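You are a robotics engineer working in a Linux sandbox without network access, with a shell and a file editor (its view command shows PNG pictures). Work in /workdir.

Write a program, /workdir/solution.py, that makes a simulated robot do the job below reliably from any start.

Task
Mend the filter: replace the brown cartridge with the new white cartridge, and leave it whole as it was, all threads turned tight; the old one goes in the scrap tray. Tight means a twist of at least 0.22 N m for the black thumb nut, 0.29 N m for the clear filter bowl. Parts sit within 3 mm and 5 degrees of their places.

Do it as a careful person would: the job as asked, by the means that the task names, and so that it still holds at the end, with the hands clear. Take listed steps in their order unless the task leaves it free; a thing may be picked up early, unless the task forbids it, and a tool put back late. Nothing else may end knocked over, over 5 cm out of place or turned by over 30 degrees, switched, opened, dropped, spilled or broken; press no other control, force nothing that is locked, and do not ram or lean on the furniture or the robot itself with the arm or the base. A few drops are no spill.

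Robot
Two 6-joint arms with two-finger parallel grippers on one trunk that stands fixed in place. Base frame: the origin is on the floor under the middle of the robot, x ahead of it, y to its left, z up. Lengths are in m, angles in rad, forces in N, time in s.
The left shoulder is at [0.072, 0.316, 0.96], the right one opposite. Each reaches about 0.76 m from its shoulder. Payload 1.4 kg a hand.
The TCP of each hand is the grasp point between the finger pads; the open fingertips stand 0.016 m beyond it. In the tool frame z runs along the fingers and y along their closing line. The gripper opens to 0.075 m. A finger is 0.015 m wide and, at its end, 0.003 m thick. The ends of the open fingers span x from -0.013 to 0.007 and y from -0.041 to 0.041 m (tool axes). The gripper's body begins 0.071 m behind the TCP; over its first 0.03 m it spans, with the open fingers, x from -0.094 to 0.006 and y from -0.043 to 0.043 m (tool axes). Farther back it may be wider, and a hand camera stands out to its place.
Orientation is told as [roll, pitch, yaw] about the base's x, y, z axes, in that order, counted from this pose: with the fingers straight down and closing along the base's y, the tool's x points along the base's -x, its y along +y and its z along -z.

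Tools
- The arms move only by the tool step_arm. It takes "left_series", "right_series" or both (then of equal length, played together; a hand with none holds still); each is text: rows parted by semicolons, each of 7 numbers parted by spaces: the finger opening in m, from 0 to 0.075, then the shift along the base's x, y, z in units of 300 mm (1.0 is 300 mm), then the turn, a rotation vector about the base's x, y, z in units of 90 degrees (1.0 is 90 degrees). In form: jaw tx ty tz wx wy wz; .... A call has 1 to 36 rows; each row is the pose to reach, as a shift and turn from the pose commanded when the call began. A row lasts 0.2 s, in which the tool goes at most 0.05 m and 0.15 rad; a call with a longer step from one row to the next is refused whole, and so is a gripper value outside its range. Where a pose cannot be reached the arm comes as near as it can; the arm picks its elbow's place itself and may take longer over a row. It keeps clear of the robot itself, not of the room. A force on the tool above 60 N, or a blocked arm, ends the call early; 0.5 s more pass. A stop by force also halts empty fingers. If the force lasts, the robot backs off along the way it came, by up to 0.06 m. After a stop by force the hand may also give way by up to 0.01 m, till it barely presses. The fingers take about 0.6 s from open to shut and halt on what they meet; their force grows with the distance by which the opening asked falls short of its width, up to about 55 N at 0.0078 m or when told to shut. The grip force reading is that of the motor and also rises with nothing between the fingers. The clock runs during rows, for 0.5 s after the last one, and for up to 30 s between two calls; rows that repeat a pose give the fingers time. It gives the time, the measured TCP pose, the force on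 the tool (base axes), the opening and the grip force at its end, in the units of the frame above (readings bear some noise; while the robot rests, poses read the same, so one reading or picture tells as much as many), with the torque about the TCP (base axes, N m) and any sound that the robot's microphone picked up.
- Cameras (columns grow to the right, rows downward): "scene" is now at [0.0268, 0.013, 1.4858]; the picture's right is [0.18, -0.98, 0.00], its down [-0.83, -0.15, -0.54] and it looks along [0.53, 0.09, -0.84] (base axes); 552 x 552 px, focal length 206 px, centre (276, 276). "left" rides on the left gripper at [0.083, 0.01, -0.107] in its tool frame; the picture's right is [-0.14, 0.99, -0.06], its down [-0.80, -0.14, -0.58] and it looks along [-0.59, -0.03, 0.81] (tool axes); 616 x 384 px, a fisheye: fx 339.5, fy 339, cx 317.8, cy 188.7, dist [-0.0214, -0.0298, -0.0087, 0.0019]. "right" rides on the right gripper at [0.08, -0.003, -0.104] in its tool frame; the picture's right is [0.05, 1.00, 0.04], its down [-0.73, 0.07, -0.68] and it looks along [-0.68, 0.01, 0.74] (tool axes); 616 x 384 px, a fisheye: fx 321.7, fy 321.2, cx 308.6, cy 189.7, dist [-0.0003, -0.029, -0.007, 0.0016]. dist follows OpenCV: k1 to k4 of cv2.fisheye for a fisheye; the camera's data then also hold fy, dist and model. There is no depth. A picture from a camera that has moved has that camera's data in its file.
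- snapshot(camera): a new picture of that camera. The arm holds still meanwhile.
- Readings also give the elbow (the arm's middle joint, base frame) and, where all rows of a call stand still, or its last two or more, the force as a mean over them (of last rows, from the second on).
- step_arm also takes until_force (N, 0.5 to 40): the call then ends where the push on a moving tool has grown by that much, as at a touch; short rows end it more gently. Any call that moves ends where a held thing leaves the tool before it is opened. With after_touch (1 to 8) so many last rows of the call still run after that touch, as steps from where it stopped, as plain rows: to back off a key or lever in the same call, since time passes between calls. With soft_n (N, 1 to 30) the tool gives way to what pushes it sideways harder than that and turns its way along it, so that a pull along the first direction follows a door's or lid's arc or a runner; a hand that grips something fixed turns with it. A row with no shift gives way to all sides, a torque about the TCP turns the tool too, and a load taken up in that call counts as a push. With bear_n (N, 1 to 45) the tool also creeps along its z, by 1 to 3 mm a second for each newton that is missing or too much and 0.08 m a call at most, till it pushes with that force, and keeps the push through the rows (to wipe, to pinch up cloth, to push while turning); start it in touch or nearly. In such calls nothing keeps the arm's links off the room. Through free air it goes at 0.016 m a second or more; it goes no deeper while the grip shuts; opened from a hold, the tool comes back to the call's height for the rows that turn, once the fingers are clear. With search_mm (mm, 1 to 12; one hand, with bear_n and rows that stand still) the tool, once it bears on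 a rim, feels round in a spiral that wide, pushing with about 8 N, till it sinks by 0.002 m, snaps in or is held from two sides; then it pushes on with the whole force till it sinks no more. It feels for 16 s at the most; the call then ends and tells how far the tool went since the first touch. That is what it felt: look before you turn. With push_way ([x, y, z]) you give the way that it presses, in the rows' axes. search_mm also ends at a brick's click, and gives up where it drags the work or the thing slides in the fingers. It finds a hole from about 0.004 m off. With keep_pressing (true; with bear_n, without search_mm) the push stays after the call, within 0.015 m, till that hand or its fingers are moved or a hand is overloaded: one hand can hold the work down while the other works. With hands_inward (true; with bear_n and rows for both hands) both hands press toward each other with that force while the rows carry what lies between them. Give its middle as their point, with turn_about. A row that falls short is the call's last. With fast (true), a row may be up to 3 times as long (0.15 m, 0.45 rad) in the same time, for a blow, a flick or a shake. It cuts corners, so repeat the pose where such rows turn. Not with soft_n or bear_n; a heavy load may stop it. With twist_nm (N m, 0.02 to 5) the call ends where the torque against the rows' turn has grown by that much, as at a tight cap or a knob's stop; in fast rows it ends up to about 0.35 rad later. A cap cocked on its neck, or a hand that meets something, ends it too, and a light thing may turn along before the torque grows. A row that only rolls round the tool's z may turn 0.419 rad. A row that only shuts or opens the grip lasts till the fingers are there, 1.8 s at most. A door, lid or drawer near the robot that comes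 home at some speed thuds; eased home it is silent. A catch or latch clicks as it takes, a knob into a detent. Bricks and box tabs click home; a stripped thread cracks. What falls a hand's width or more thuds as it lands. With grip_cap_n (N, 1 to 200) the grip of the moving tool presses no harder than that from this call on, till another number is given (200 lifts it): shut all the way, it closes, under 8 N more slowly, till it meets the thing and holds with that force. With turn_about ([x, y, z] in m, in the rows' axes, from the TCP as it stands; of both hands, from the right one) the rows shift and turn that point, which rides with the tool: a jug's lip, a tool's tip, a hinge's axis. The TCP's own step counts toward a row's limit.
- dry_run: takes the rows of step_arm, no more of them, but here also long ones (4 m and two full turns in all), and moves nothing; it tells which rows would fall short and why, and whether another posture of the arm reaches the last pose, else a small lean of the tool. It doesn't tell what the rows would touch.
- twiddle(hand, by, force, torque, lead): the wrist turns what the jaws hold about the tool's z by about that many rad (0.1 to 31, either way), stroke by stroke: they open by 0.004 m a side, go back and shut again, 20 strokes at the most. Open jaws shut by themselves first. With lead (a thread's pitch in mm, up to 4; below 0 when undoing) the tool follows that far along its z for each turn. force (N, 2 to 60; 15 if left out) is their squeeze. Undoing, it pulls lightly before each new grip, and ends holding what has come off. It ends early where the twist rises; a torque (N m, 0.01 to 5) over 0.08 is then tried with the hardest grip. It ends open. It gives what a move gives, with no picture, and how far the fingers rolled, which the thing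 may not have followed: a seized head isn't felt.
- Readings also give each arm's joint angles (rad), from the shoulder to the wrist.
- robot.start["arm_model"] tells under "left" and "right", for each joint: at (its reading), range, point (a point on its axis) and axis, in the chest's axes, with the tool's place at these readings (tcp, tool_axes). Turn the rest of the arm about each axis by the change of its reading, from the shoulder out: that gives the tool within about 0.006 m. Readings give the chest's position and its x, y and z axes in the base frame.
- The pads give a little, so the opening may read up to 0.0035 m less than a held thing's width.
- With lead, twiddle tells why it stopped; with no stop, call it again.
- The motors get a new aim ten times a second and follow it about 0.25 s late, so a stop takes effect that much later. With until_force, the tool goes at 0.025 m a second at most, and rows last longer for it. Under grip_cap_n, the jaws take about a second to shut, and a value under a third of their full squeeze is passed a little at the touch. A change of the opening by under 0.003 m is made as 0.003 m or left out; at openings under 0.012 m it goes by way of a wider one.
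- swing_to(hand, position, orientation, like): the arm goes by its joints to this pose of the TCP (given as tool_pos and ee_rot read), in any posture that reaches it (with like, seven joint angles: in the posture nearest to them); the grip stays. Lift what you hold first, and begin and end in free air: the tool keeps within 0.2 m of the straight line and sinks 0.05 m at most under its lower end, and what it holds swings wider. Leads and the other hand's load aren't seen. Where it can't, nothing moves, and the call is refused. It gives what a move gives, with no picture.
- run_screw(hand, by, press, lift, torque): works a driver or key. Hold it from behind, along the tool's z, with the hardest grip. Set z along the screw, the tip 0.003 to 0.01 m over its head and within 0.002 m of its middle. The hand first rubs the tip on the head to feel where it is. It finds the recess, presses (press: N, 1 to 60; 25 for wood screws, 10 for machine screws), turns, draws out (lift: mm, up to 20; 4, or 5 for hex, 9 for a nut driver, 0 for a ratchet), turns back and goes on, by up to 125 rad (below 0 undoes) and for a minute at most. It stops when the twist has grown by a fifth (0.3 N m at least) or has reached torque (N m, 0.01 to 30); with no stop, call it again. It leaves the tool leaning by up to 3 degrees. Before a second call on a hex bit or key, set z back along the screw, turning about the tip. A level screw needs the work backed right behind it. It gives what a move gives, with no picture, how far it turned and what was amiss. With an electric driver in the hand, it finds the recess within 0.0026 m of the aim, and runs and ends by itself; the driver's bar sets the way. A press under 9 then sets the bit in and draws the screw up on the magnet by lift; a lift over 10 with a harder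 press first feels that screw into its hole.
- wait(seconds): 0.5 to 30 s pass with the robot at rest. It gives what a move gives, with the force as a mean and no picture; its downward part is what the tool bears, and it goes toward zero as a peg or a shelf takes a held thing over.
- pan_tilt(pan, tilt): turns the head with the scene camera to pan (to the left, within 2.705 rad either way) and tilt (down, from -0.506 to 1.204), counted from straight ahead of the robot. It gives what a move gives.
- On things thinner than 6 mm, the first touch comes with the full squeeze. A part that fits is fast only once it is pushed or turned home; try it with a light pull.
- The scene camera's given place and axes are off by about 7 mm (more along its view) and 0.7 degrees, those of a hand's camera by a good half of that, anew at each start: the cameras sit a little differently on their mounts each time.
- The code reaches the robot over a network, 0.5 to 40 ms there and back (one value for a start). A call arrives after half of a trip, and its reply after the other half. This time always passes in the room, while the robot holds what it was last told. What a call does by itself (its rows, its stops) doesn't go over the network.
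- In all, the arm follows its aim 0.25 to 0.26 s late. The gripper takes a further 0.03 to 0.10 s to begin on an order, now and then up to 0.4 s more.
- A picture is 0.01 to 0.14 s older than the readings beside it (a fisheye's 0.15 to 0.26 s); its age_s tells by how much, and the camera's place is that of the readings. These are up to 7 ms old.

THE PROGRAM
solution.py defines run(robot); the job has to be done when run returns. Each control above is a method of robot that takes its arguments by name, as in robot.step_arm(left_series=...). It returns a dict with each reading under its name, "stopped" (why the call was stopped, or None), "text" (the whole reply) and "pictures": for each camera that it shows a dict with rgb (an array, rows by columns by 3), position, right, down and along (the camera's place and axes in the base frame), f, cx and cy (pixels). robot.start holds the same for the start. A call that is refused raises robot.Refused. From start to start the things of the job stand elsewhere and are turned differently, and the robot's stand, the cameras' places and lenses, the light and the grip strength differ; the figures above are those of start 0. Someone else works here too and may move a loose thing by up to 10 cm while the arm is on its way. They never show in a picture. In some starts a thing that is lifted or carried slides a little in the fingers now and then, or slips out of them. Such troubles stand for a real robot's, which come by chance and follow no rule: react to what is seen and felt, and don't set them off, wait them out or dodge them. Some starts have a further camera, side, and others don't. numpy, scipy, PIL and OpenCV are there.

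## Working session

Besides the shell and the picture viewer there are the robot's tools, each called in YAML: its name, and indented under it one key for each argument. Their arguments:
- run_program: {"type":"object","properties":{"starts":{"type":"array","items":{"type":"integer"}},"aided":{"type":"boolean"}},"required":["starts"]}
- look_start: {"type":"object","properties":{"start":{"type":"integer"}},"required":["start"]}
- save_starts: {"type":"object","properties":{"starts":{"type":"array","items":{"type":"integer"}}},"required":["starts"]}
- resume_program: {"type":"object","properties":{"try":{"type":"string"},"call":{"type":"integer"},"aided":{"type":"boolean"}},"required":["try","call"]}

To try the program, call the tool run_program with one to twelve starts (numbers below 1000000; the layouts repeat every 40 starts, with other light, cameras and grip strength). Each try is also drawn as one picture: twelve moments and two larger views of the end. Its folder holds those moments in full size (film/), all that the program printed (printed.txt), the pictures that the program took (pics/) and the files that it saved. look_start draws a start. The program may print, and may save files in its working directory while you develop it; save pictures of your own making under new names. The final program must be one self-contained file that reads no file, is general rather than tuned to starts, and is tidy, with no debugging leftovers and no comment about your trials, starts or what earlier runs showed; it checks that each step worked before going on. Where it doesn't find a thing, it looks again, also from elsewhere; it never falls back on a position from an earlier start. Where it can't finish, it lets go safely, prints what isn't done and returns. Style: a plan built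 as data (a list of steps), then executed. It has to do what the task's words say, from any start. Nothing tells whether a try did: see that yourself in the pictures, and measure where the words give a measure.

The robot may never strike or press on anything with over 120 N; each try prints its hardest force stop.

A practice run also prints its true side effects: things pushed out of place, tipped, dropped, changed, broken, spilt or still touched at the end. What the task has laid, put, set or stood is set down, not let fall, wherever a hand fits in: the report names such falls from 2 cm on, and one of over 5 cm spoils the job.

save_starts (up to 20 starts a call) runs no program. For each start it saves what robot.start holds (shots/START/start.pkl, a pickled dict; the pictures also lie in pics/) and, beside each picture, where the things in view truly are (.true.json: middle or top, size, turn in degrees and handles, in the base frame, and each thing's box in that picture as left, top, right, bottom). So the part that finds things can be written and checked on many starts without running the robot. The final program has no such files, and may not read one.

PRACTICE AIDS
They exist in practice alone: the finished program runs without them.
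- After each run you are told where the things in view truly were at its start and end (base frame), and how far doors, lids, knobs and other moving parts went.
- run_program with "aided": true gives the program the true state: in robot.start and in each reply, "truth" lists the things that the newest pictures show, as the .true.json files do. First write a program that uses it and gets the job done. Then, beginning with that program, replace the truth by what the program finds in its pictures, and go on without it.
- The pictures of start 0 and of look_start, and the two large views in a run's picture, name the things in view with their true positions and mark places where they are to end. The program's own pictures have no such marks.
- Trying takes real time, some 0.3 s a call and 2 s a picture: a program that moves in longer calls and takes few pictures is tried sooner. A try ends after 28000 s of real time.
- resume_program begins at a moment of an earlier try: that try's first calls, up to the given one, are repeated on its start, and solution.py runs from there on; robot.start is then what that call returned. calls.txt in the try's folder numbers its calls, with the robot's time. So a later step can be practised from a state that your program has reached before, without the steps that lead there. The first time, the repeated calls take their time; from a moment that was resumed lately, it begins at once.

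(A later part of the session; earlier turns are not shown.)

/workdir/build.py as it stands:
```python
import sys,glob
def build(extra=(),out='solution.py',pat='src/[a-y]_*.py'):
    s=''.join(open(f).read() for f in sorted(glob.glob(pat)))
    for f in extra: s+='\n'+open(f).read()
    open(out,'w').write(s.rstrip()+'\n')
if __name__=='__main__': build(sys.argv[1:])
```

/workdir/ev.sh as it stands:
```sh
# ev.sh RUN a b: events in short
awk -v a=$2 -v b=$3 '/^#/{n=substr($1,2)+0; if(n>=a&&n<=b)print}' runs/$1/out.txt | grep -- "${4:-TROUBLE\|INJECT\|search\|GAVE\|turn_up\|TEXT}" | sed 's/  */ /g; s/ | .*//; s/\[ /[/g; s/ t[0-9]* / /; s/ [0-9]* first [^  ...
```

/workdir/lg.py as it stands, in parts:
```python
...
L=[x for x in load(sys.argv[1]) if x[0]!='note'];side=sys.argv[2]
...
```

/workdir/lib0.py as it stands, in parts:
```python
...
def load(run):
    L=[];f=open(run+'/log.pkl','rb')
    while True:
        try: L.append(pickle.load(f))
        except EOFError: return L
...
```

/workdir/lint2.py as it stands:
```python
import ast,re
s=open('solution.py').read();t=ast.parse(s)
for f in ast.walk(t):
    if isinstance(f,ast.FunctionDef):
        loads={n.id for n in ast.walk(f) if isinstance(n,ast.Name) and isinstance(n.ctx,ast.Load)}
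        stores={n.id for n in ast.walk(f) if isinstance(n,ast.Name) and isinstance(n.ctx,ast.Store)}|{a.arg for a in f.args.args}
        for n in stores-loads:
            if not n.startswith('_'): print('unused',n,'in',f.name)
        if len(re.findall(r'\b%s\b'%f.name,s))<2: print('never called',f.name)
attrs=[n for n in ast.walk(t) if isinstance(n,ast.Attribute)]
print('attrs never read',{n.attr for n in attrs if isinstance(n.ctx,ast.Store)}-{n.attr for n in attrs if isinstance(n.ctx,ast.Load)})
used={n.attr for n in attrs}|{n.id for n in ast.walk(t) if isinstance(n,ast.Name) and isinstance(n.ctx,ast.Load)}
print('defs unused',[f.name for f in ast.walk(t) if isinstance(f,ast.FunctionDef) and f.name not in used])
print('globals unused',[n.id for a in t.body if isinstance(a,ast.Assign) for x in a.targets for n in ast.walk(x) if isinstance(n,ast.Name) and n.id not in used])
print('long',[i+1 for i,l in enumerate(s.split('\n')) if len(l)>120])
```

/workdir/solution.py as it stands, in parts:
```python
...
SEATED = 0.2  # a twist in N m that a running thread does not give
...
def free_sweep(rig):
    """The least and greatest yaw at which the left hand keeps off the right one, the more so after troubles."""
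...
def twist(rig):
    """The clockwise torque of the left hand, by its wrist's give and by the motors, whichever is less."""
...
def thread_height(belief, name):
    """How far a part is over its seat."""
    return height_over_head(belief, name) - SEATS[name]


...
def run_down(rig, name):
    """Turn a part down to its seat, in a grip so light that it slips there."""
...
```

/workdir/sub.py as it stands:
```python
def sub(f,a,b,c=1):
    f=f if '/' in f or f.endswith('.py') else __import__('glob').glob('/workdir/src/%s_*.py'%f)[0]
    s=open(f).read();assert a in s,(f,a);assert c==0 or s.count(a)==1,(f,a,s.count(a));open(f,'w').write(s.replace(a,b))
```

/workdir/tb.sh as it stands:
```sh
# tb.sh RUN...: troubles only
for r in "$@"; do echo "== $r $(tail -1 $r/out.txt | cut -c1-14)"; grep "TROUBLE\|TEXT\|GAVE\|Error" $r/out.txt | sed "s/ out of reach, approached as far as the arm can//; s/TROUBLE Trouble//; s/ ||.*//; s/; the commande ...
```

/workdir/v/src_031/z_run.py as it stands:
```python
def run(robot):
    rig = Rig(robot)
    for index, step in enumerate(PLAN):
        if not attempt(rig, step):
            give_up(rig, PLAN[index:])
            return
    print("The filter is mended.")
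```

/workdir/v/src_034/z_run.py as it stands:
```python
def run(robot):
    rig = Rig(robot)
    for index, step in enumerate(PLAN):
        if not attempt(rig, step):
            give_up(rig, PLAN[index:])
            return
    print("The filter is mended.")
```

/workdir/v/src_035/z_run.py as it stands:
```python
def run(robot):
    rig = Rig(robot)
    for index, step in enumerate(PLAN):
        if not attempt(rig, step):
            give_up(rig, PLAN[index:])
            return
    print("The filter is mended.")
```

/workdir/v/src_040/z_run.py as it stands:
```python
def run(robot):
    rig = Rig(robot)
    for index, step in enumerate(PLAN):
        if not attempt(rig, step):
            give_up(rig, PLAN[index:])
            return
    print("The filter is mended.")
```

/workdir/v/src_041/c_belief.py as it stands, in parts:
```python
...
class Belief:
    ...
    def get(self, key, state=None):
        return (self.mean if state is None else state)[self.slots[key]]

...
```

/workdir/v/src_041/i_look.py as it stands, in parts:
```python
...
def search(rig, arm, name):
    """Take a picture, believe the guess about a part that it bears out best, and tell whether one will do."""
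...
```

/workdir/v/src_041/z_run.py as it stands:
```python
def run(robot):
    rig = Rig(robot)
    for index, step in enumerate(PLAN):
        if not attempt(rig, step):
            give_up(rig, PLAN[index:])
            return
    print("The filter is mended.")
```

```bash
cd /workdir && cat > q7.py <<'EOF'
import re,glob,numpy as np
for f in sorted(glob.glob('runs/03[4-9]*/out.txt')+glob.glob('runs/041*/out.txt')):
    out={'nut':[],'bowl':[]};cur=None;gf=0;un={'nut':0,'bowl':0}
    for l in open(f):
        m=re.search(r'stroke (\w+) +(\S+)>(\S+) jaw (\S+).* gf +(\S+)',l)
        if m:
            cur=m[1] if float(m[4])==200 and 0<float(m[2])-float(m[3])<0.1 else None
            if cur: out[cur].append('|');gf=m[5]
            if float(m[4])==200 and float(m[3])>float(m[2]): un[m[1]]+=1
        m=re.search(r' twist (\S+)',l)
        if m and cur: out[cur].append(m[1].replace('0.','.'))
    if len(out['nut'])>6 or len(out['bowl'])>6 or max(un.values())>1: print(f[5:-8],gf,un,' '.join(out['nut'][:40]),'  B',' '.join(out['bowl'][:40]))
EOF
python q7.py; grep -ho "jaw 200.0.* gf [0-9.]*" runs/03[4-9]*/out.txt runs/041*/out.txt | awk '{print int($NF)}' | sort -n | uniq -c | awk '{printf "%s:%s ",$2,$1}'
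```

```text
034_start13 55.7 {'nut': 1, 'bowl': 1} | .41 .42 .42 .43 .44 .52 .51 .56 .55   B | .78 .85
034_start15 57.1 {'nut': 1, 'bowl': 1} | .33 .37 .42 .43 .44 .45 .48 .47 .54 .51 .52 .57 .57   B | .52 .70 .75
034_start16 55.4 {'nut': 1, 'bowl': 1} | .16 .26 .28 .34 .45 .44 .47 .49 .50 .49 .52 .57 .61   B | .64 .79 .90
034_start19 60.4 {'nut': 1, 'bowl': 1} | .21 .27 .32 .42 .37 .43 .46 .49 .54 .52 .53 .60   B | .91 .98
034_start20 56.3 {'nut': 1, 'bowl': 1} | .17 .26 .33 .34 .33 .44 .45 .47 .48 .50 .55 .55   B | .81 .93
034_start22 59.9 {'nut': 1, 'bowl': 1} | .46 .47 .45 .50 .52 .55   B | .72 .84
034_start37 58.4 {'nut': 1, 'bowl': 1} | .26 .40 .40 .39 .45 .46 .45 .50 .52 .54 .51 .53 .57   B | .70 .80
035_start24 56.3 {'nut': 1, 'bowl': 1} | .34 .42 .43 .45 .52 .49 .54 .55   B | 1.13 1.29
035_start26 49.7 {'nut': 1, 'bowl': 1} | .19 .28 .31 .39 .44 .47 .43 .52 .52 .59 .60   B | .65 .86 1.03
035_start27 57.4 {'nut': 1, 'bowl': 1} | .42 .43 .42 .48 .52 .50 .55 .57   B | .30 .31 .61 .63 .79 .83
035_start28 53.5 {'nut': 1, 'bowl': 1} | .34 .31 .25 .35 .38 .42 .44 .46 .49 .52 .50 .54 .59   B | .23 .74 .70
035_start33 57.4 {'nut': 1, 'bowl': 1} | .20 .29 .35 .37 .42 .44 .42 .45 .42 .51 .53 .57   B | .95 1.01
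035_start36 56.0 {'nut': 1, 'bowl': 1} | .41 .45 .46 .49 .54 .54   B | .78 .89
038_start1 56.2 {'nut': 1, 'bowl': 1} | .36 .30 .36 .40 .43 .45 .47 .45 .46 .43 .47 .55 .53   B | .58 .72 .73
038_start11 58.5 {'nut': 1, 'bowl': 1} | .41 .43 .48 .40 .38 .32 .30 .42 .51 .52 .46 .54 .58   B 
038_start23 53.9 {'nut': 1, 'bowl': 1} | .47 .51 .49 .51 .56 .59   B | .71 .81
038_start5 52.9 {'nut': 1, 'bowl': 1} | .20 .26 .37 .39 .43 .40 .49 .51 .48 .48 .57 .59   B | .74 .92
038_start6 54.8 {'nut': 1, 'bowl': 1} | .33 .41 .42 .46 .50 .50 .54 .57   B | .80 .89
038_start8 49.5 {'nut': 1, 'bowl': 1} | .28 .35 .38 .49 .48 .47 .52 .55 .58   B | .86 .96
039_start1 55.8 {'nut': 1, 'bowl': 1} | .46 .46 .49 .51 .51 .54 .57   B | .50 .63 .64 .73 .79
039_start10 55.1 {'nut': 1, 'bowl': 1} | .43 .48 .50 .48 .55 .54   B | .84 .93
039_start14 52.6 {'nut': 1, 'bowl': 1} | .35 .42 .44 .48 .46 .48 .53 .57   B | .50 .65 .72
039_start4 51.9 {'nut': 1, 'bowl': 1} | .35 .39 .44 .47 .48 .43 .52 .57 .60   B | .23 .89 .86
041_start101 58.8 {'nut': 1, 'bowl': 1} | .36 .40 .38 .41 .45 .50 .50 .51 .51 .57 .58   B | .56 .71 .78
041_start102 60.1 {'nut': 1, 'bowl': 1} | .32 .37 .39 .43 .44 .44 .51 .53 .53   B | .56 .63 .74 .76
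041_start84 52.0 {'nut': 1, 'bowl': 1} | .36 .39 .43 .42 .44 .51 .51 .52 .54 .55   B | .25 .58 .70 .76
041_start92 49.8 {'nut': 1, 'bowl': 1} | .44 .43 .47 .49 .46 .49 .55 .52   B | .36 .41 .43 .62 .65 .58 .58 .72 .81
041_start93 55.7 {'nut': 1, 'bowl': 1} | .46 .47 .50 .53 .55   B | .49 .52 .51 .64 .78 .84
041_start94 52.6 {'nut': 1, 'bowl': 1} | .19 .28 .31 .34 .39 .44 .47 .50 .51 .53 .58   B | .95 1.09
041_start96 55.6 {'nut': 1, 'bowl': 1} | .44 .52 .49 .51 .50 .57 .55   B | .57 .72 .75
041_start98 52.9 {'nut': 1, 'bowl': 1} | .33 .37 .45 .48 .43 .44 .55 .52 .51 .61 .57   B | .63 .83 1.00
041_start99 59.7 {'nut': 1, 'bowl': 1} | .41 .46 .46 .49 .51 .60 .57   B | .84 .94
49:12 50:6 51:8 52:24 53:16 54:14 55:32 56:27 57:20 58:9 59:9 60:10 
```

```bash
cd /workdir && cat > e_.py <<'EOF'
from sub import sub
sub('k','''SEATED = 0.2  # a twist in N m that a running thread does not give
NEARLY_HOME = 0.004  # a part that stops higher over its seat has not run down its thread
''','''DRAGGING, SEATED = 0.1, 0.2  # twists in N m that a running thread gives seldom, and never
LAST_TURNS = 0.0025  # a part that is seen so near its seat may well be on it
NEARLY_HOME = 0.004  # a part that stops higher over its seat has not run down its thread
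''')
sub('k','''        if twist(rig) > SEATED:
            break
''','''        if twist(rig) > (DRAGGING if thread_height(rig.belief, name) < LAST_TURNS else SEATED):
            break
''')
sub('k','''    last, first = free_sweep(rig)
    for _ in range(8):
        yaw = first - 0.03
''','''    last, first = free_sweep(rig)
    reached = 0.0
    for _ in range(8):
        yaw = first - 0.03
''')
sub('k','''            step = np.clip((thread.torque - twist(rig)) / 4, 0.025, 0.12)
''','''            step = 0.01 if firm else np.clip((thread.torque - twist(rig)) / 7, 0.025, 0.08)
''')
sub('k','''        reached = twist(rig)
''','''        before, reached = reached, twist(rig)
''')
sub('k','''        if firm == 2:
            print''','''        if firm == 2 or min(before, reached) > 0.7 * thread.torque:  # smooth pads may slip at less
            print''')
sub('l','''    run_down(rig, name)
    if not looks''','''    if thread_height(belief, name) > LAST_TURNS:
        run_down(rig, name)
    if not looks''')
EOF
python e_.py; python build.py src/z_run.py; python lint2.py; sed -n '/^def tighten/,/^# ---/p' solution.py;  sed -n '/^def screw_on/,/^Step/p' solution.py
```

```text
attrs never read set()
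defs unused ['__init__', '__init__', '__init__', '__init__', '__init__', '__init__', '__init__', '__init__', '__init__']
globals unused []
long []
def tighten(rig, name):
    """Turn a part on in the hardest grip, little by little, till its twist is well over what is asked."""
    belief, arm, thread = rig.belief, rig.left, THREADS[name]
    last, first = free_sweep(rig)
    reached = 0.0
    for _ in range(8):
        yaw = first - 0.03
        stroke(rig, name, first, yaw, HARDEST, 0.0, 0.0)
        point, firm = belief.point(name, GRIPS[name].height), 0
        while yaw > last and firm < 2:
            step = 0.01 if firm else np.clip((thread.torque - twist(rig)) / 7, 0.025, 0.08)
            rig.follow(arm, arm.path([grip_pose(point, yaw - step)]), rest=2)
            yaw, firm = yaw - step, firm + 1 if twist(rig) > thread.torque else 0
        before, reached = reached, twist(rig)
        rig.relax(arm)
        note_turn(belief, name, yaw - first)
        belief.loosen("head", NUDGED)
        if firm == 2 or min(before, reached) > 0.7 * thread.torque:  # smooth pads may slip at less
            print(f"The {TITLES[name]} is tightened with {reached:.2f} N m.")
            return
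        check(rig, arm, "head")
    raise Trouble(f"the {TITLES[name]} does not get tight")


# --------------------------------------------------------------------------
def screw_on(rig, name):
    belief, arm = rig.belief, rig.left
    recover(rig, arm, "head")
    recover(rig, arm, name)
    hold_head(rig)
    if belief.parents[name] == "head":
        straddle(rig, arm, name, free_sweep(rig)[1])
    else:
        start_thread(rig, name)
    if thread_height(belief, name) > LAST_TURNS:
        run_down(rig, name)
    if not looks_seated(rig, name):
        unscrew(rig, name)
        raise Trouble(f"the {TITLES[name]} has not run down its thread")
    tighten(rig, name)
    release(rig, arm, GRIPS[name].opening)
    if not looks_seated(rig, name):
        raise Trouble(f"the {TITLES[name]} stands off its seat")


Step = namedtuple("Step", "title action arguments", defaults=((),))
```

```bash
cd /workdir && python build.py devlib.py trace.py
```

```text
(no output)
```

run_program:
  starts: [100,103,104,105,106,107,108,109,110,111,112,113]
  aided: true

```text
start 100: the program ran to its end; ended at 1030 s after 431 calls; force stops 0; side effects: none; picture: runs/042_start100/film.png
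truly, at the start (base frame, m): brass filter head middle [0.483, 0.281, 0.79], turned -135.0 degrees; white cartridge middle [0.424, -0.242, 0.773], turned -62.0 degrees; black thumb nut middle [0.483, 0.281, 0.841], turned -135.0 degrees; clear filter bowl middle [0.483, 0.281, 0.815], turned -135.0 degrees; brown cartridge middle [0.483, 0.281, 0.806], turned -135.0 degrees; scrap tray top [0.496, 0.049, 0.74], turned -83.0 degrees; scrap tray middle [0.496, 0.049, 0.749], turned -83.0 degrees; filter parts tray middle [0.512, -0.211, 0.743], turned -88.0 degrees
truly, at the end (base frame, m): brass filter head middle [0.481, 0.281, 0.79], turned -135.0 degrees; white cartridge middle [0.48, 0.281, 0.806], turned -27.0 degrees; black thumb nut middle [0.481, 0.281, 0.841], turned -53.0 degrees; clear filter bowl middle [0.481, 0.281, 0.815], turned -59.0 degrees; brown cartridge middle [0.5, 0.042, 0.768], turned -173.0 degrees; scrap tray top [0.496, 0.049, 0.74], turned -83.0 degrees

start 103: the program ran to its end; ended at 842 s after 357 calls; force stops 0; side effects: none; picture: runs/042_start103/film.png
truly, at the start (base frame, m): brass filter head middle [0.396, 0.27, 0.803], turned -88.0 degrees; white cartridge middle [0.357, -0.354, 0.784], turned -68.0 degrees; black thumb nut middle [0.396, 0.27, 0.857], turned -125.0 degrees; clear filter bowl middle [0.396, 0.27, 0.829], turned -43.0 degrees; brown cartridge middle [0.396, 0.27, 0.82], turned -88.0 degrees; scrap tray top [0.366, -0.041, 0.751], turned 64.0 degrees; scrap tray middle [0.366, -0.041, 0.76], turned 64.0 degrees; filter parts tray middle [0.459, -0.312, 0.753], turned -80.0 degrees
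truly, at the end (base frame, m): brass filter head middle [0.397, 0.269, 0.803], turned -88.0 degrees; white cartridge middle [0.397, 0.269, 0.82], turned -123.0 degrees; black thumb nut middle [0.397, 0.269, 0.856], turned -62.0 degrees; clear filter bowl middle [0.397, 0.269, 0.829], turned -1.0 degrees; brown cartridge middle [0.37, -0.047, 0.78], turned -43.0 degrees; scrap tray top [0.366, -0.041, 0.751], turned 64.0 degrees; short yellow arm middle [0.589, -0.54, 1.473], turned -104.0 degrees; right sock tree tray middle [0.692, -0.511, 1.442], turned -104.0 degrees

start 104: the program ran to its end; ended at 645 s after 305 calls; force stops 0; side effects: none; picture: runs/042_start104/film.png
truly, at the start (base frame, m): brass filter head middle [0.513, 0.299, 0.795], turned -58.0 degrees; white cartridge middle [0.424, -0.233, 0.775], turned -38.0 degrees; black thumb nut middle [0.513, 0.299, 0.85], turned 144.0 degrees; clear filter bowl middle [0.513, 0.299, 0.821], turned -58.0 degrees; brown cartridge middle [0.513, 0.299, 0.812], turned -58.0 degrees; scrap tray top [0.453, 0.083, 0.741], turned 175.0 degrees; scrap tray middle [0.453, 0.083, 0.749], turned 175.0 degrees; hall door middle [-0.063, 0.795, 1.003], turned to 0.0 degrees (shut 0.0, open 100.0); filter parts tray middle [0.534, -0.181, 0.744], turned -103.0 degrees
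truly, at the end (base frame, m): brass filter head middle [0.443, 0.26, 0.795], turned -5.0 degrees; white cartridge middle [0.443, 0.26, 0.812], turned -29.0 degrees; black thumb nut middle [0.503, 0.361, 0.745], turned -96.0 degrees; clear filter bowl middle [0.469, 0.499, 0.787], turned 152.0 degrees; brown cartridge middle [0.45, 0.081, 0.771], turned 6.0 degrees; scrap tray top [0.453, 0.083, 0.741], turned 175.0 degrees
truly, parts that move: hall door turns from 0 (shut) to 100 (open) degrees: 0 at the start, 0 to 0 on the way, 0 at the end

start 105: the program ran to its end; ended at 857 s after 360 calls; force stops 0; side effects: none; picture: runs/042_start105/film.png
truly, at the start (base frame, m): brass filter head middle [0.358, 0.136, 0.805], turned -34.0 degrees; white cartridge middle [0.325, -0.351, 0.785], turned -74.0 degrees; black thumb nut middle [0.358, 0.136, 0.858], turned -34.0 degrees; clear filter bowl middle [0.358, 0.136, 0.831], turned 48.0 degrees; brown cartridge middle [0.358, 0.136, 0.821], turned -34.0 degrees; scrap tray top [0.349, -0.063, 0.751], turned -102.0 degrees; scrap tray middle [0.349, -0.063, 0.759], turned -102.0 degrees; filter leaflet middle [0.602, 0.101, 0.879], turned -101.0 degrees; filter parts tray middle [0.4, -0.322, 0.754], turned -100.0 degrees
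truly, at the end (base frame, m): brass filter head middle [0.359, 0.137, 0.805], turned -34.0 degrees; white cartridge middle [0.36, 0.137, 0.821], turned -50.0 degrees; black thumb nut middle [0.359, 0.137, 0.858], turned -3.0 degrees; clear filter bowl middle [0.359, 0.137, 0.831], turned -4.0 degrees; brown cartridge middle [0.349, -0.065, 0.78], turned -64.0 degrees; scrap tray top [0.349, -0.063, 0.751], turned -102.0 degrees; short yellow arm middle [0.569, -0.556, 1.469], turned -102.0 degrees; right sock tree tray middle [0.662, -0.527, 1.44], turned -102.0 degrees

start 106: the program ran to its end; ended at 994 s after 421 calls; force stops 0; side effects: none; picture: runs/042_start106/film.png
truly, at the start (base frame, m): brass filter head middle [0.534, 0.286, 0.807], turned -117.0 degrees; white cartridge middle [0.444, -0.166, 0.788], turned -147.0 degrees; black thumb nut middle [0.534, 0.286, 0.861], turned -117.0 degrees; clear filter bowl middle [0.534, 0.286, 0.833], turned -117.0 degrees; brown cartridge middle [0.534, 0.286, 0.824], turned -117.0 degrees; scrap tray top [0.41, 0.131, 0.753], turned -89.0 degrees; scrap tray middle [0.41, 0.131, 0.761], turned -89.0 degrees; filter parts tray middle [0.582, -0.142, 0.756], turned -113.0 degrees
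truly, at the end (base frame, m): brass filter head middle [0.534, 0.288, 0.807], turned -118.0 degrees; white cartridge middle [0.534, 0.287, 0.824], turned -34.0 degrees; black thumb nut middle [0.534, 0.288, 0.861], turned 32.0 degrees; clear filter bowl middle [0.534, 0.288, 0.833], turned 96.0 degrees; brown cartridge middle [0.405, 0.133, 0.782], turned -153.0 degrees; scrap tray top [0.41, 0.131, 0.753], turned -89.0 degrees

start 107: the program ran to its end; ended at 1157 s after 474 calls; force stops 0; side effects: none; picture: runs/042_start107/film.png
truly, at the start (base frame, m): brass filter head middle [0.38, 0.413, 0.802], turned -120.0 degrees; white cartridge middle [0.461, -0.148, 0.785], turned -146.0 degrees; black thumb nut middle [0.38, 0.413, 0.853], turned -120.0 degrees; clear filter bowl middle [0.38, 0.413, 0.827], turned -120.0 degrees; brown cartridge middle [0.38, 0.413, 0.818], turned -120.0 degrees; scrap tray top [0.392, 0.206, 0.752], turned -108.0 degrees; scrap tray middle [0.392, 0.206, 0.761], turned -108.0 degrees; filter parts tray middle [0.529, -0.137, 0.755], turned -87.0 degrees
truly, at the end (base frame, m): brass filter head middle [0.383, 0.412, 0.802], turned -120.0 degrees; white cartridge middle [0.383, 0.413, 0.818], turned -172.0 degrees; black thumb nut middle [0.383, 0.412, 0.853], turned -105.0 degrees; clear filter bowl middle [0.383, 0.412, 0.827], turned -93.0 degrees; brown cartridge middle [0.392, 0.204, 0.78], turned -100.0 degrees; scrap tray top [0.392, 0.206, 0.752], turned -108.0 degrees

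start 108: the program ran to its end; ended at 1097 s after 428 calls; force stops 0; side effects: none; picture: runs/042_start108/film.png
truly, at the start (base frame, m): brass filter head middle [0.452, 0.388, 0.788], turned -35.0 degrees; white cartridge middle [0.397, -0.268, 0.77], turned 119.0 degrees; black thumb nut middle [0.452, 0.388, 0.839], turned 113.0 degrees; clear filter bowl middle [0.452, 0.388, 0.814], turned 145.0 degrees; brown cartridge middle [0.452, 0.388, 0.804], turned -35.0 degrees; scrap tray top [0.413, 0.102, 0.737], turned 47.0 degrees; filter parts tray middle [0.471, -0.208, 0.74], turned -90.0 degrees; hall door middle [-0.045, 0.815, 0.998], turned to 0.0 degrees (shut 0.0, open 100.0); scrap tray middle [0.413, 0.102, 0.744], turned 47.0 degrees
truly, at the end (base frame, m): brass filter head middle [0.454, 0.39, 0.788], turned -34.0 degrees; white cartridge middle [0.455, 0.39, 0.804], turned 109.0 degrees; black thumb nut middle [0.454, 0.39, 0.839], turned -20.0 degrees; clear filter bowl middle [0.454, 0.39, 0.812], turned 30.0 degrees; brown cartridge middle [0.414, 0.1, 0.765], turned -48.0 degrees; scrap tray top [0.413, 0.102, 0.737], turned 47.0 degrees; grey spacer middle [0.679, -0.3, 1.443], turned -102.0 degrees; short yellow arm middle [0.649, -0.437, 1.459], turned -102.0 degrees
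truly, parts that move: hall door turns from 0 (shut) to 100 (open) degrees: 0 at the start, 0 to 0 on the way, 0 at the end

start 109: the program ran to its end; ended at 885 s after 370 calls; force stops 0; side effects: none; picture: runs/042_start109/film.png
truly, at the start (base frame, m): brass filter head middle [0.45, 0.262, 0.803], turned -38.0 degrees; white cartridge middle [0.49, -0.278, 0.783], turned -135.0 degrees; black thumb nut middle [0.45, 0.262, 0.858], turned -74.0 degrees; clear filter bowl middle [0.45, 0.262, 0.828], turned -38.0 degrees; brown cartridge middle [0.45, 0.262, 0.819], turned -38.0 degrees; scrap tray top [0.432, 0.036, 0.748], turned 19.0 degrees; scrap tray middle [0.432, 0.036, 0.756], turned 19.0 degrees; filter leaflet middle [0.678, 0.196, 0.882], turned -82.0 degrees
truly, at the end (base frame, m): brass filter head middle [0.45, 0.263, 0.803], turned -37.0 degrees; white cartridge middle [0.45, 0.263, 0.819], turned -59.0 degrees; black thumb nut middle [0.45, 0.263, 0.856], turned 119.0 degrees; clear filter bowl middle [0.45, 0.263, 0.828], turned 52.0 degrees; brown cartridge middle [0.429, 0.034, 0.778], turned -37.0 degrees; scrap tray top [0.432, 0.036, 0.749], turned 19.0 degrees

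start 110: the program ran to its end; ended at 1021 s after 404 calls; force stops 0; side effects: none; picture: runs/042_start110/film.png
truly, at the start (base frame, m): brass filter head middle [0.375, 0.241, 0.8], turned -125.0 degrees; white cartridge middle [0.365, -0.233, 0.78], turned 49.0 degrees; black thumb nut middle [0.375, 0.241, 0.856], turned -134.0 degrees; clear filter bowl middle [0.375, 0.241, 0.826], turned -125.0 degrees; brown cartridge middle [0.375, 0.241, 0.817], turned -125.0 degrees; scrap tray top [0.375, 0.032, 0.746], turned 170.0 degrees; scrap tray middle [0.375, 0.032, 0.754], turned 170.0 degrees; filter parts tray middle [0.462, -0.224, 0.748], turned -100.0 degrees; filter leaflet middle [0.675, 0.18, 0.865], turned -92.0 degrees
truly, at the end (base frame, m): brass filter head middle [0.376, 0.24, 0.8], turned -125.0 degrees; white cartridge middle [0.376, 0.24, 0.817], turned 117.0 degrees; black thumb nut middle [0.376, 0.24, 0.854], turned -61.0 degrees; clear filter bowl middle [0.376, 0.24, 0.826], turned -103.0 degrees; brown cartridge middle [0.373, 0.03, 0.775], turned 129.0 degrees; scrap tray top [0.375, 0.032, 0.746], turned 170.0 degrees; grey spacer middle [0.667, -0.343, 1.452], turned -98.0 degrees; short yellow arm middle [0.646, -0.485, 1.469], turned -98.0 degrees

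start 111: the program ran to its end; ended at 287 s after 125 calls; force stops 0; side effects: filter bowl was dropped, not set down; picture: runs/042_start111/film.png
truly, at the start (base frame, m): brass filter head middle [0.192, 0.509, 0.796], turned -95.0 degrees; white cartridge middle [0.504, -0.072, 0.778], turned 80.0 degrees; black thumb nut middle [0.192, 0.509, 0.848], turned 168.0 degrees; clear filter bowl middle [0.192, 0.509, 0.821], turned 28.0 degrees; brown cartridge middle [0.192, 0.509, 0.812], turned -95.0 degrees; scrap tray top [0.29, 0.254, 0.745], turned 72.0 degrees; filter parts tray middle [0.528, -0.02, 0.749], turned -75.0 degrees; scrap tray middle [0.29, 0.254, 0.754], turned 72.0 degrees; filter leaflet middle [0.561, 0.412, 0.879], turned -78.0 degrees
truly, at the end (base frame, m): brass filter head middle [0.137, 0.512, 0.773], turned -115.0 degrees; white cartridge middle [0.504, -0.072, 0.778], turned 80.0 degrees; black thumb nut middle [0.09, 0.534, 0.769], turned -67.0 degrees; clear filter bowl middle [0.114, 0.522, 0.771], turned 70.0 degrees; brown cartridge middle [0.121, 0.519, 0.771], turned -115.0 degrees; scrap tray top [0.29, 0.254, 0.745], turned 72.0 degrees; grey spacer middle [0.604, 0.547, 1.449], turned -81.0 degrees; white tree stand middle [0.714, 0.409, 1.514], turned -81.0 degrees

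start 112: the program ran to its end; ended at 990 s after 444 calls; force stops 0; side effects: none; picture: runs/042_start112/film.png
truly, at the start (base frame, m): brass filter head middle [0.405, 0.391, 0.789], turned -82.0 degrees; white cartridge middle [0.508, -0.212, 0.769], turned -178.0 degrees; black thumb nut middle [0.405, 0.391, 0.842], turned -82.0 degrees; clear filter bowl middle [0.405, 0.391, 0.816], turned 145.0 degrees; brown cartridge middle [0.405, 0.391, 0.805], turned -82.0 degrees; scrap tray top [0.524, 0.086, 0.735], turned -172.0 degrees; scrap tray middle [0.524, 0.086, 0.744], turned -172.0 degrees; hall door middle [-0.192, 0.661, 0.996], turned to 0.0 degrees (shut 0.0, open 100.0)
truly, at the end (base frame, m): brass filter head middle [0.406, 0.391, 0.789], turned -81.0 degrees; white cartridge middle [0.405, 0.392, 0.805], turned 104.0 degrees; black thumb nut middle [0.406, 0.391, 0.842], turned 64.0 degrees; clear filter bowl middle [0.406, 0.391, 0.814], turned 41.0 degrees; brown cartridge middle [0.507, 0.084, 0.764], turned 30.0 degrees; scrap tray top [0.524, 0.085, 0.735], turned -172.0 degrees
truly, parts that move: hall door turns from 0 (shut) to 100 (open) degrees: 0 at the start, 0 to 0 on the way, 0 at the end

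start 113: the program ran to its end; ended at 975 s after 401 calls; force stops 0; side effects: none; picture: runs/042_start113/film.png
truly, at the start (base frame, m): brass filter head middle [0.445, 0.223, 0.79], turned -117.0 degrees; white cartridge middle [0.362, -0.303, 0.772], turned -39.0 degrees; black thumb nut middle [0.445, 0.223, 0.842], turned 112.0 degrees; clear filter bowl middle [0.445, 0.223, 0.815], turned -117.0 degrees; brown cartridge middle [0.445, 0.223, 0.806], turned -117.0 degrees; scrap tray top [0.408, 0.056, 0.739], turned 12.0 degrees; scrap tray middle [0.408, 0.056, 0.748], turned 12.0 degrees; filter parts tray middle [0.439, -0.228, 0.742], turned -102.0 degrees; filter leaflet middle [0.657, 0.136, 0.868], turned -104.0 degrees
truly, at the end (base frame, m): brass filter head middle [0.446, 0.223, 0.79], turned -117.0 degrees; white cartridge middle [0.446, 0.223, 0.806], turned 79.0 degrees; black thumb nut middle [0.446, 0.223, 0.841], turned -134.0 degrees; clear filter bowl middle [0.446, 0.223, 0.815], turned -109.0 degrees; brown cartridge middle [0.408, 0.056, 0.767], turned 149.0 degrees; scrap tray top [0.408, 0.056, 0.739], turned 12.0 degrees; grey spacer middle [0.663, -0.366, 1.443], turned -103.0 degrees; short yellow arm middle [0.634, -0.496, 1.459], turned -103.0 degrees
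```

```bash
cd /workdir; cp -r src v/src_042; ./tb.sh runs/042* | grep -v "row 1 (row 1"; ./ev.sh 042_start111 1 60 "look\|TROUBLE\|search\|choose\|TEXT" 220
```

```text
== runs/042_start100 real time 2602
== runs/042_start103 real time 1975
== runs/042_start104 real time 1563
#243 t570   TEXT None ['left hand: row 21 (row 21: the arm would meet the other arm; short by 0.012 m and 0.035 rad)']
#246 t572 ('the left arm has fallen short') send<send<play<follow<travel<start_thread<screw_on
#252 t579   TEXT None ['left hand: row 2 (row 2: the arm would meet the other arm; short by 0.016 m and 0.035 rad)']
#255 t581 ('the left arm has fallen short') send<send<play<follow<travel<start_thread<screw_on
#261 t587   TEXT None ['left hand: row 3 (row 3: the arm would meet the other arm; short by 0.017 m and 0.035 rad)']
#264 t589 ('the left arm has fallen short') send<send<play<follow<travel<start_thread<screw_on
#270 t596   TEXT None ['left hand: row 3 (row 3: the arm would meet the other arm; short by 0.018 m and 0.035 rad)']
#273 t598 ('the left arm has fallen short') send<send<play<follow<travel<start_thread<screw_on
== runs/042_start105 real time 2116
== runs/042_start106 real time 2396
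== runs/042_start107 real time 2845
#380 t942 ('the bowl has not caught its thread') start_thread<screw_on
== runs/042_start108 real time 2801
#310 t790 ('the bowl is not where it should be') check<seen_grip<straddle<take<take_for_fitting<start_thread<screw_on
== runs/042_start109 real time 2150
#160 t408 ('the white cartridge has moved') seen_grip<straddle<take<shift_part<fitting_arm<fit_cartridge
== runs/042_start110 real time 2584
#26 t51 ('the filter has slid down through the fingers') check_grip<set_down<shift_part<move_filter<bring_filter
== runs/042_start111 real time 436.
#25 t50   TEXT stopped in row 10 (left hand): the held thing left the tool
#26 t51 ('stopped in row 10 (left hand): the held thing left the tool
#46 t96 ('the filter is not to be found') find<recover<bring_filter
#124 t282 GAVE UP
== runs/042_start112 real time 2527
#258 t561 ('the thumb nut has not caught its thread') start_thread<screw_on
== runs/042_start113 real time 2396
#195 t470 ('the white cartridge has moved') seen_grip<straddle<take<take_for_fitting<fit_cartridge
#5 STEP 1 take a closer look at the filter and the scrap tray real 11 cpu 0 size 1.000 0.7400
#7 search l head True 0.94/155 [0.2 0.521 0. -0. 0. -1.607] || head [0.192, 0.509, 0.796] y-95 t0
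#9 look l head 0.58/417 [2.2 4.2 -4.9] old[0.0 0.2] nut[102.7] bowl[33.8] || head [0.192, 0.509, 0.796] y-95 t0
#11 look l head 0.59/401 [0.4 -0.5 -1.0] old[0.0 0.2] nut[102.8] bowl[34.1] || head [0.192, 0.509, 0.796] y-95 t0
#13 look l head 0.57/420 [-0.4 -0.2 -1.2] old[0.0 0.2] nut[103.1] bowl[34.1] || head [0.192, 0.509, 0.796] y-95 t0
#15 choose_station -> [0.296 0.004 0.7431 0. 0. -1.1393]
#15 choose_grip head -> [0.4061 0. ]
#17 look l head 0.57/510 [2.5 -1.1 -1.1] old[-0.0 0.2] nut[103.3] bowl[34.1] || head [0.192, 0.509, 0.796] y-95 t0
#19 look l head 0.55/598 0.55/598 [0.2 1.0 0.1] old[-0.0 0.1] nut[103.7] bowl[34.3] || head [0.192, 0.509, 0.796] y-95 t0
#24 look l head 0.56/589 [-0.0 0.1 -0.3] old[0.0 0.1] nut[103.9] bowl[34.4] hand [4.1 0.3 -100.3 3.0 -2.7] head [0.0 0.0 0.0 1.2 -1.9] || head [0.192, 0.509, 0.816] y-95 t0
#24 choose_yaw head -> None
#25 TEXT stopped in row 10 (left hand): the held thing left the tool; the commanded pose is now the measured one ['stopped in row 10 (left hand): the held thing left the tool; the commanded pose is now the measured one']
#26 ('stopped in row 10 (left hand): the held thing left the tool; the commanded pose is now the measured one') send<play<follow<travel<bring_over<shift_part<move_filter<bring_filter
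#32 search l head False 0.12/274 [0.279 0.444 0. 0. 0. -1.488] || head [0.137, 0.512, 0.773] y-115 t95
#34 search l head False 0.35/88 [0.279 0.444 0. 0. 0. -1.488] || head [0.137, 0.512, 0.773] y-115 t95
#36 search l head False 0.18/170 [0.279 0.444 0. 0. 0. -1.488] || head [0.137, 0.512, 0.773] y-115 t95
#42 search l head False 0.18/176 [0.279 0.444 0. 0. 0. -1.488] || head [0.137, 0.512, 0.773] y-115 t95
#44 search l head False 0.25/224 [0.279 0.444 0. 0. 0. -1.488] || head [0.137, 0.512, 0.773] y-115 t95
#46 search l head False 0.16/169 [0.279 0.444 0. 0. 0. -1.488] || head [0.137, 0.512, 0.773] y-115 t95
#46 ('the filter is not to be found') find<recover<bring_filter
#52 search l head False 0.11/273 [0.279 0.444 0. 0. 0. -1.488] || head [0.137, 0.512, 0.773] y-115 t95
#54 search l head False 0.21/118 [0.279 0.444 0. 0. 0. -1.488] || head [0.137, 0.512, 0.773] y-115 t95
#56 search l head False 0.17/169 [0.279 0.444 0. 0. 0. -1.488] || head [0.137, 0.512, 0.773] y-115 t95
```

```bash
cd /workdir && ./ev.sh 042_start104 235 305 "look\|TROUBLE\|search\|choose\|TEXT\|STEP" 200
```

```text
#236 look l nut 0.85/64 [-0.2 -0.3 -0.1] || nut [0.504, 0.364, 0.745] y-90 t0
#238 look l nut 0.79/78 [-0.2 1.2 0.1] || nut [0.504, 0.364, 0.745] y-90 t0
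#242 look l nut 0.87/46 [-0.2 -0.8 0.2] hand [3.9 -0.0 -19.1 5.0 -3.4] head [57.6 105.6 18.7 1.0 0.1] || nut [0.505, 0.364, 0.764] y-89 t0
#243 TEXT None ['left hand out of reach, approached as far as the arm can: row 21 (row 21: the arm would meet the other arm; short by 0.012 m and 0.035 rad)']
#245 TEXT None ['left hand out of reach, approached as far as the arm can: row 1 (row 1: the arm would meet the other arm; short by 0.012 m and 0.035 rad)']
#246 ('the left arm has fallen short') send<send<play<follow<travel<start_thread<screw_on
#249 look l nut 0.88/46 [-0.2 -0.0 0.3] hand [4.0 -0.1 -19.4 6.0 5.6] head [-51.5 16.5 144.7 -9.6 -2.9] || nut [0.392, 0.279, 0.891] y-27 t0
#251 look l nut 0.88/46 [0.0 -0.0 -0.0] hand [4.0 -0.1 -19.4 6.6 6.5] head [-53.0 16.4 162.5 -9.7 -8.0] || nut [0.391, 0.279, 0.909] y-27 t1
#252 TEXT None ['left hand out of reach, approached as far as the arm can: row 2 (row 2: the arm would meet the other arm; short by 0.016 m and 0.035 rad)']
#254 TEXT None ['left hand out of reach, approached as far as the arm can: row 1 (row 1: the arm would meet the other arm; short by 0.021 m and 0.035 rad)']
#255 ('the left arm has fallen short') send<send<play<follow<travel<start_thread<screw_on
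#258 look l nut 0.88/46 [0.0 -0.0 -0.0] hand [3.9 -0.1 -19.4 7.7 8.6] head [-48.5 11.3 154.9 -5.2 -17.8] || nut [0.395, 0.274, 0.901] y-27 t1
#260 look l nut 0.88/46 [0.0 0.0 -0.0] hand [3.9 -0.0 -19.4 8.7 8.2] head [-49.8 11.2 172.4 -5.1 -13.3] || nut [0.394, 0.274, 0.918] y-27 t1
#261 TEXT None ['left hand out of reach, approached as far as the arm can: row 3 (row 3: the arm would meet the other arm; short by 0.017 m and 0.035 rad)']
#263 TEXT None ['left hand out of reach, approached as far as the arm can: row 1 (row 1: the arm would meet the other arm; short by 0.019 m and 0.035 rad)']
#264 ('the left arm has fallen short') send<send<play<follow<travel<start_thread<screw_on
#267 look l nut 0.88/46 [0.0 0.0 -0.0] hand [3.9 -0.0 -19.3 10.1 9.7] head [-43.6 7.3 157.4 -0.2 -29.8] || nut [0.4, 0.27, 0.903] y-28 t2
#269 look l nut 0.88/46 [0.0 -0.0 -0.0] hand [3.9 -0.0 -19.3 11.3 9.3] head [-44.7 7.2 174.5 -0.2 -21.2] || nut [0.399, 0.27, 0.92] y-28 t2
#270 TEXT None ['left hand out of reach, approached as far as the arm can: row 3 (row 3: the arm would meet the other arm; short by 0.018 m and 0.035 rad)']
#272 TEXT None ['left hand out of reach, approached as far as the arm can: row 1 (row 1: the arm would meet the other arm; short by 0.02 m and 0.035 rad)']
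#273 ('the left arm has fallen short') send<send<play<follow<travel<start_thread<screw_on
#276 look l nut 0.88/46 [-0.0 0.0 0.0] hand [3.9 0.0 -19.3 11.9 7.8] head [-43.4 6.3 157.8 1.4 -25.2] || nut [0.4, 0.27, 0.904] y-28 t2
#278 look l nut 0.88/46 [0.0 -0.0 -0.0] hand [3.9 0.0 -19.3 12.8 8.4] head [-42.9 6.9 175.7 0.9 -26.5] || nut [0.4, 0.27, 0.922] y-28 t2
#279 TEXT None ['left hand out of reach, approached as far as the arm can: row 3 (row 3: the arm would meet the other arm; short by 0.017 m and 0.035 rad)']
#281 TEXT None ['left hand out of reach, approached as far as the arm can: row 1 (row 1: the arm would meet the other arm; short by 0.02 m and 0.035 rad)']
#282 ('the left arm has fallen short') send<send<play<follow<travel<start_thread<screw_on
#285 look l nut 0.88/46 [0.0 0.0 -0.1] hand [3.9 0.0 -19.3 13.6 8.2] head [-42.3 5.7 157.7 1.0 -22.7] || nut [0.401, 0.269, 0.904] y-28 t2
#287 look l nut 0.88/47 [0.0 0.0 -0.0] hand [3.9 0.0 -19.3 14.0 8.5] head [-41.9 5.8 175.6 0.8 -23.8] || nut [0.401, 0.269, 0.921] y-28 t2
#288 TEXT None ['left hand out of reach, approached as far as the arm can: row 3 (row 3: the arm would meet the other arm; short by 0.016 m and 0.035 rad)']
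#290 TEXT None ['left hand out of reach, approached as far as the arm can: row 1 (row 1: the arm would meet the other arm; short by 0.019 m and 0.035 rad)']
#291 ('the left arm has fallen short') send<send<play<follow<travel<start_thread<screw_on
#295 look r head 0.71/377 [-0.3 0.7 -1.3] new[-0.3 -0.3] || head [0.443, 0.26, 0.795] y-5 t0
```

```bash
cd /workdir && cat lg.py; python lg.py runs/042_start111 left 19 33 | cut -c1-170; cat > q8.py <<'EOF'
import pickle,sys,numpy as np
f=open(sys.argv[1]+'/log.pkl','rb');L=[]
try:
    while 1: L.append(pickle.load(f))
except EOFError: pass
for e in L:
    if isinstance(e,dict) and e.get('n')==int(sys.argv[2]) and 'kind' not in e: print({k:str(v)[:2500] for k,v in e.items() if k!='reply'})
print(type(L[0]),len(L), list(L[3].keys()) if isinstance(L[3],dict) else str(L[3])[:300])
EOF
python q8.py runs/042_start111 25 | cut -c1-3000; ls runs/042_start111/film runs/042_start111/pics | head -50 | tr '\n' ' '
```

```text
import sys
from lib0 import load
import numpy as np
L=[x for x in load(sys.argv[1]) if x[0]!='note'];side=sys.argv[2]
for i in range(int(sys.argv[3]),min(len(L),int(sys.argv[4])+1)):
    n,kw,d=L[i]
    if side+'_tool_pos' in d:
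        rows=kw.get(side+'_series','').split(';')
        print(i,n,'t%.1f'%d['t'],len(rows),d[side+'_tool_pos'],d[side+'_ee_rot'],'F',d[side+'_contact_force'],'gap',d[side+'_finger_gap'],d[side+'_gripper_force'],np.round(np.array(rows[-1].split()[1:4],float)*300,1))
    else: print(i,n,kw)
19 snapshot {'camera': 'left'}
20 step_arm t42.3 4 [0.1918, 0.5086, 0.8429] [-0.003, 0.007, 0.416] F [3.4, 1.5, 0.8] gap 0.0751 0.0 [-0.2  3.2  2.8]
21 step_arm t43.6 4 [0.1894, 0.5086, 0.8425] [-0.003, 0.01, 0.42] F [2.1, 1.8, 0.4] gap 0.0751 0.1 [-3.2 -1.8  0.5]
22 step_arm t44.9 1 [0.1892, 0.5084, 0.8425] [-0.005, 0.01, 0.424] F [2.5, 1.4, -0.2] gap 0.0522 38.5 [0. 0. 0.]
23 step_arm t46.5 5 [0.1892, 0.5077, 0.8634] [-0.007, 0.012, 0.422] F [0.2, -0.8, -8.4] gap 0.0522 38.8 [ 5.9  6.5 35.7]
24 snapshot {'camera': 'left'}
25 step_arm t50.2 36 [0.274, 0.4385, 0.9183] [-0.005, 0.001, 0.552] F [0.2, 0.5, -0.1] gap 0.0075 0.1 [ 107.3 -525.2   23.2]
26 swing_to t50.9 1 [0.274, 0.4387, 0.9183] [-0.005, 0.001, 0.553] F [-0.8, -0.9, 0.0] gap 0.0 0.2 []
27 wait t52.5 1 [0.274, 0.4387, 0.9183] [-0.005, 0.001, 0.553] F [-1.1, -0.1, -0.7] gap 0.0 0.0 []
28 step_arm t53.2 1 [0.2736, 0.4392, 0.9181] [-0.005, 0.0, 0.555] F [0.4, -1.0, -0.1] gap 0.0 0.1 [0.9 0.9 0.9]
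29 step_arm t54.5 1 [0.2736, 0.4392, 0.9181] [-0.005, 0.0, 0.555] F [1.1, 0.7, -0.6] gap 0.0751 0.0 [0. 0. 0.]
30 step_arm t56.5 7 [0.2753, 0.4398, 0.9676] [-0.005, 0.002, 0.557] F [0.7, -0.4, -3.3] gap 0.0751 0.0 [ 0.3  1.5 56.5]
31 step_arm t58.8 9 [0.2145, 0.3639, 0.9654] [-0.011, -0.302, 0.904] F [1.7, 3.8, 4.4] gap 0.0751 0.0 [-59.6 -77.  -13.3]
32 snapshot {'camera': 'left'}
33 step_arm t63.0 6 [0.1628, 0.3251, 0.9831] [-0.025, -0.454, 0.813] F [1.9, 3.7, 4.1] gap 0.0751 0.0 [-57.2 -38.9  16.4]
<class 'tuple'> 162 ('pan_tilt', {'pan': 0.0, 'tilt': 1.05}, {'stopped': None, 'text': 't: 8.5\nleft_tool_pos: [0.3257, 0.3016, 1.2898]\nleft_ee_rot: [0.18, -1.536, -0.187]\nleft_contact_force: [0.1, 3.1, -2.1]\nleft_torque: [0.1, 0.11, -0.08]\nleft_finger_gap: 0.0751\nleft_gripper_force: 0.0\nleft_joint angles: [-0.02
runs/042_start111/film: 00_0s.png 01_15s.png 02_38s.png 03_63s.png 04_78s.png 05_102s.png 06_123s.png 07_145s.png 08_177s.png 09_215s.png 10_263s.png 11_287s.png  runs/042_start111/pics: 000_left.json 000_left.png 000_right.json 000_right.png 000_scene.json 000_scene.png 006_scene.json 006_scene.png 009_left.json 009_left.png 011_left.json 011_left.png 014_left.json 014_left.png 016_left.json 016_left.png 019_left.json 019_left.png 022_left.json 022_left.png 024_left.json 024_left.png 030_left.json 030_left.png 040_left.json 040_left.png 043_left.json 043_left.png 046_left.json 046_left.png 051_scene.json 051_scene.png 053_left.json 053_left.png 056_left.json 
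```

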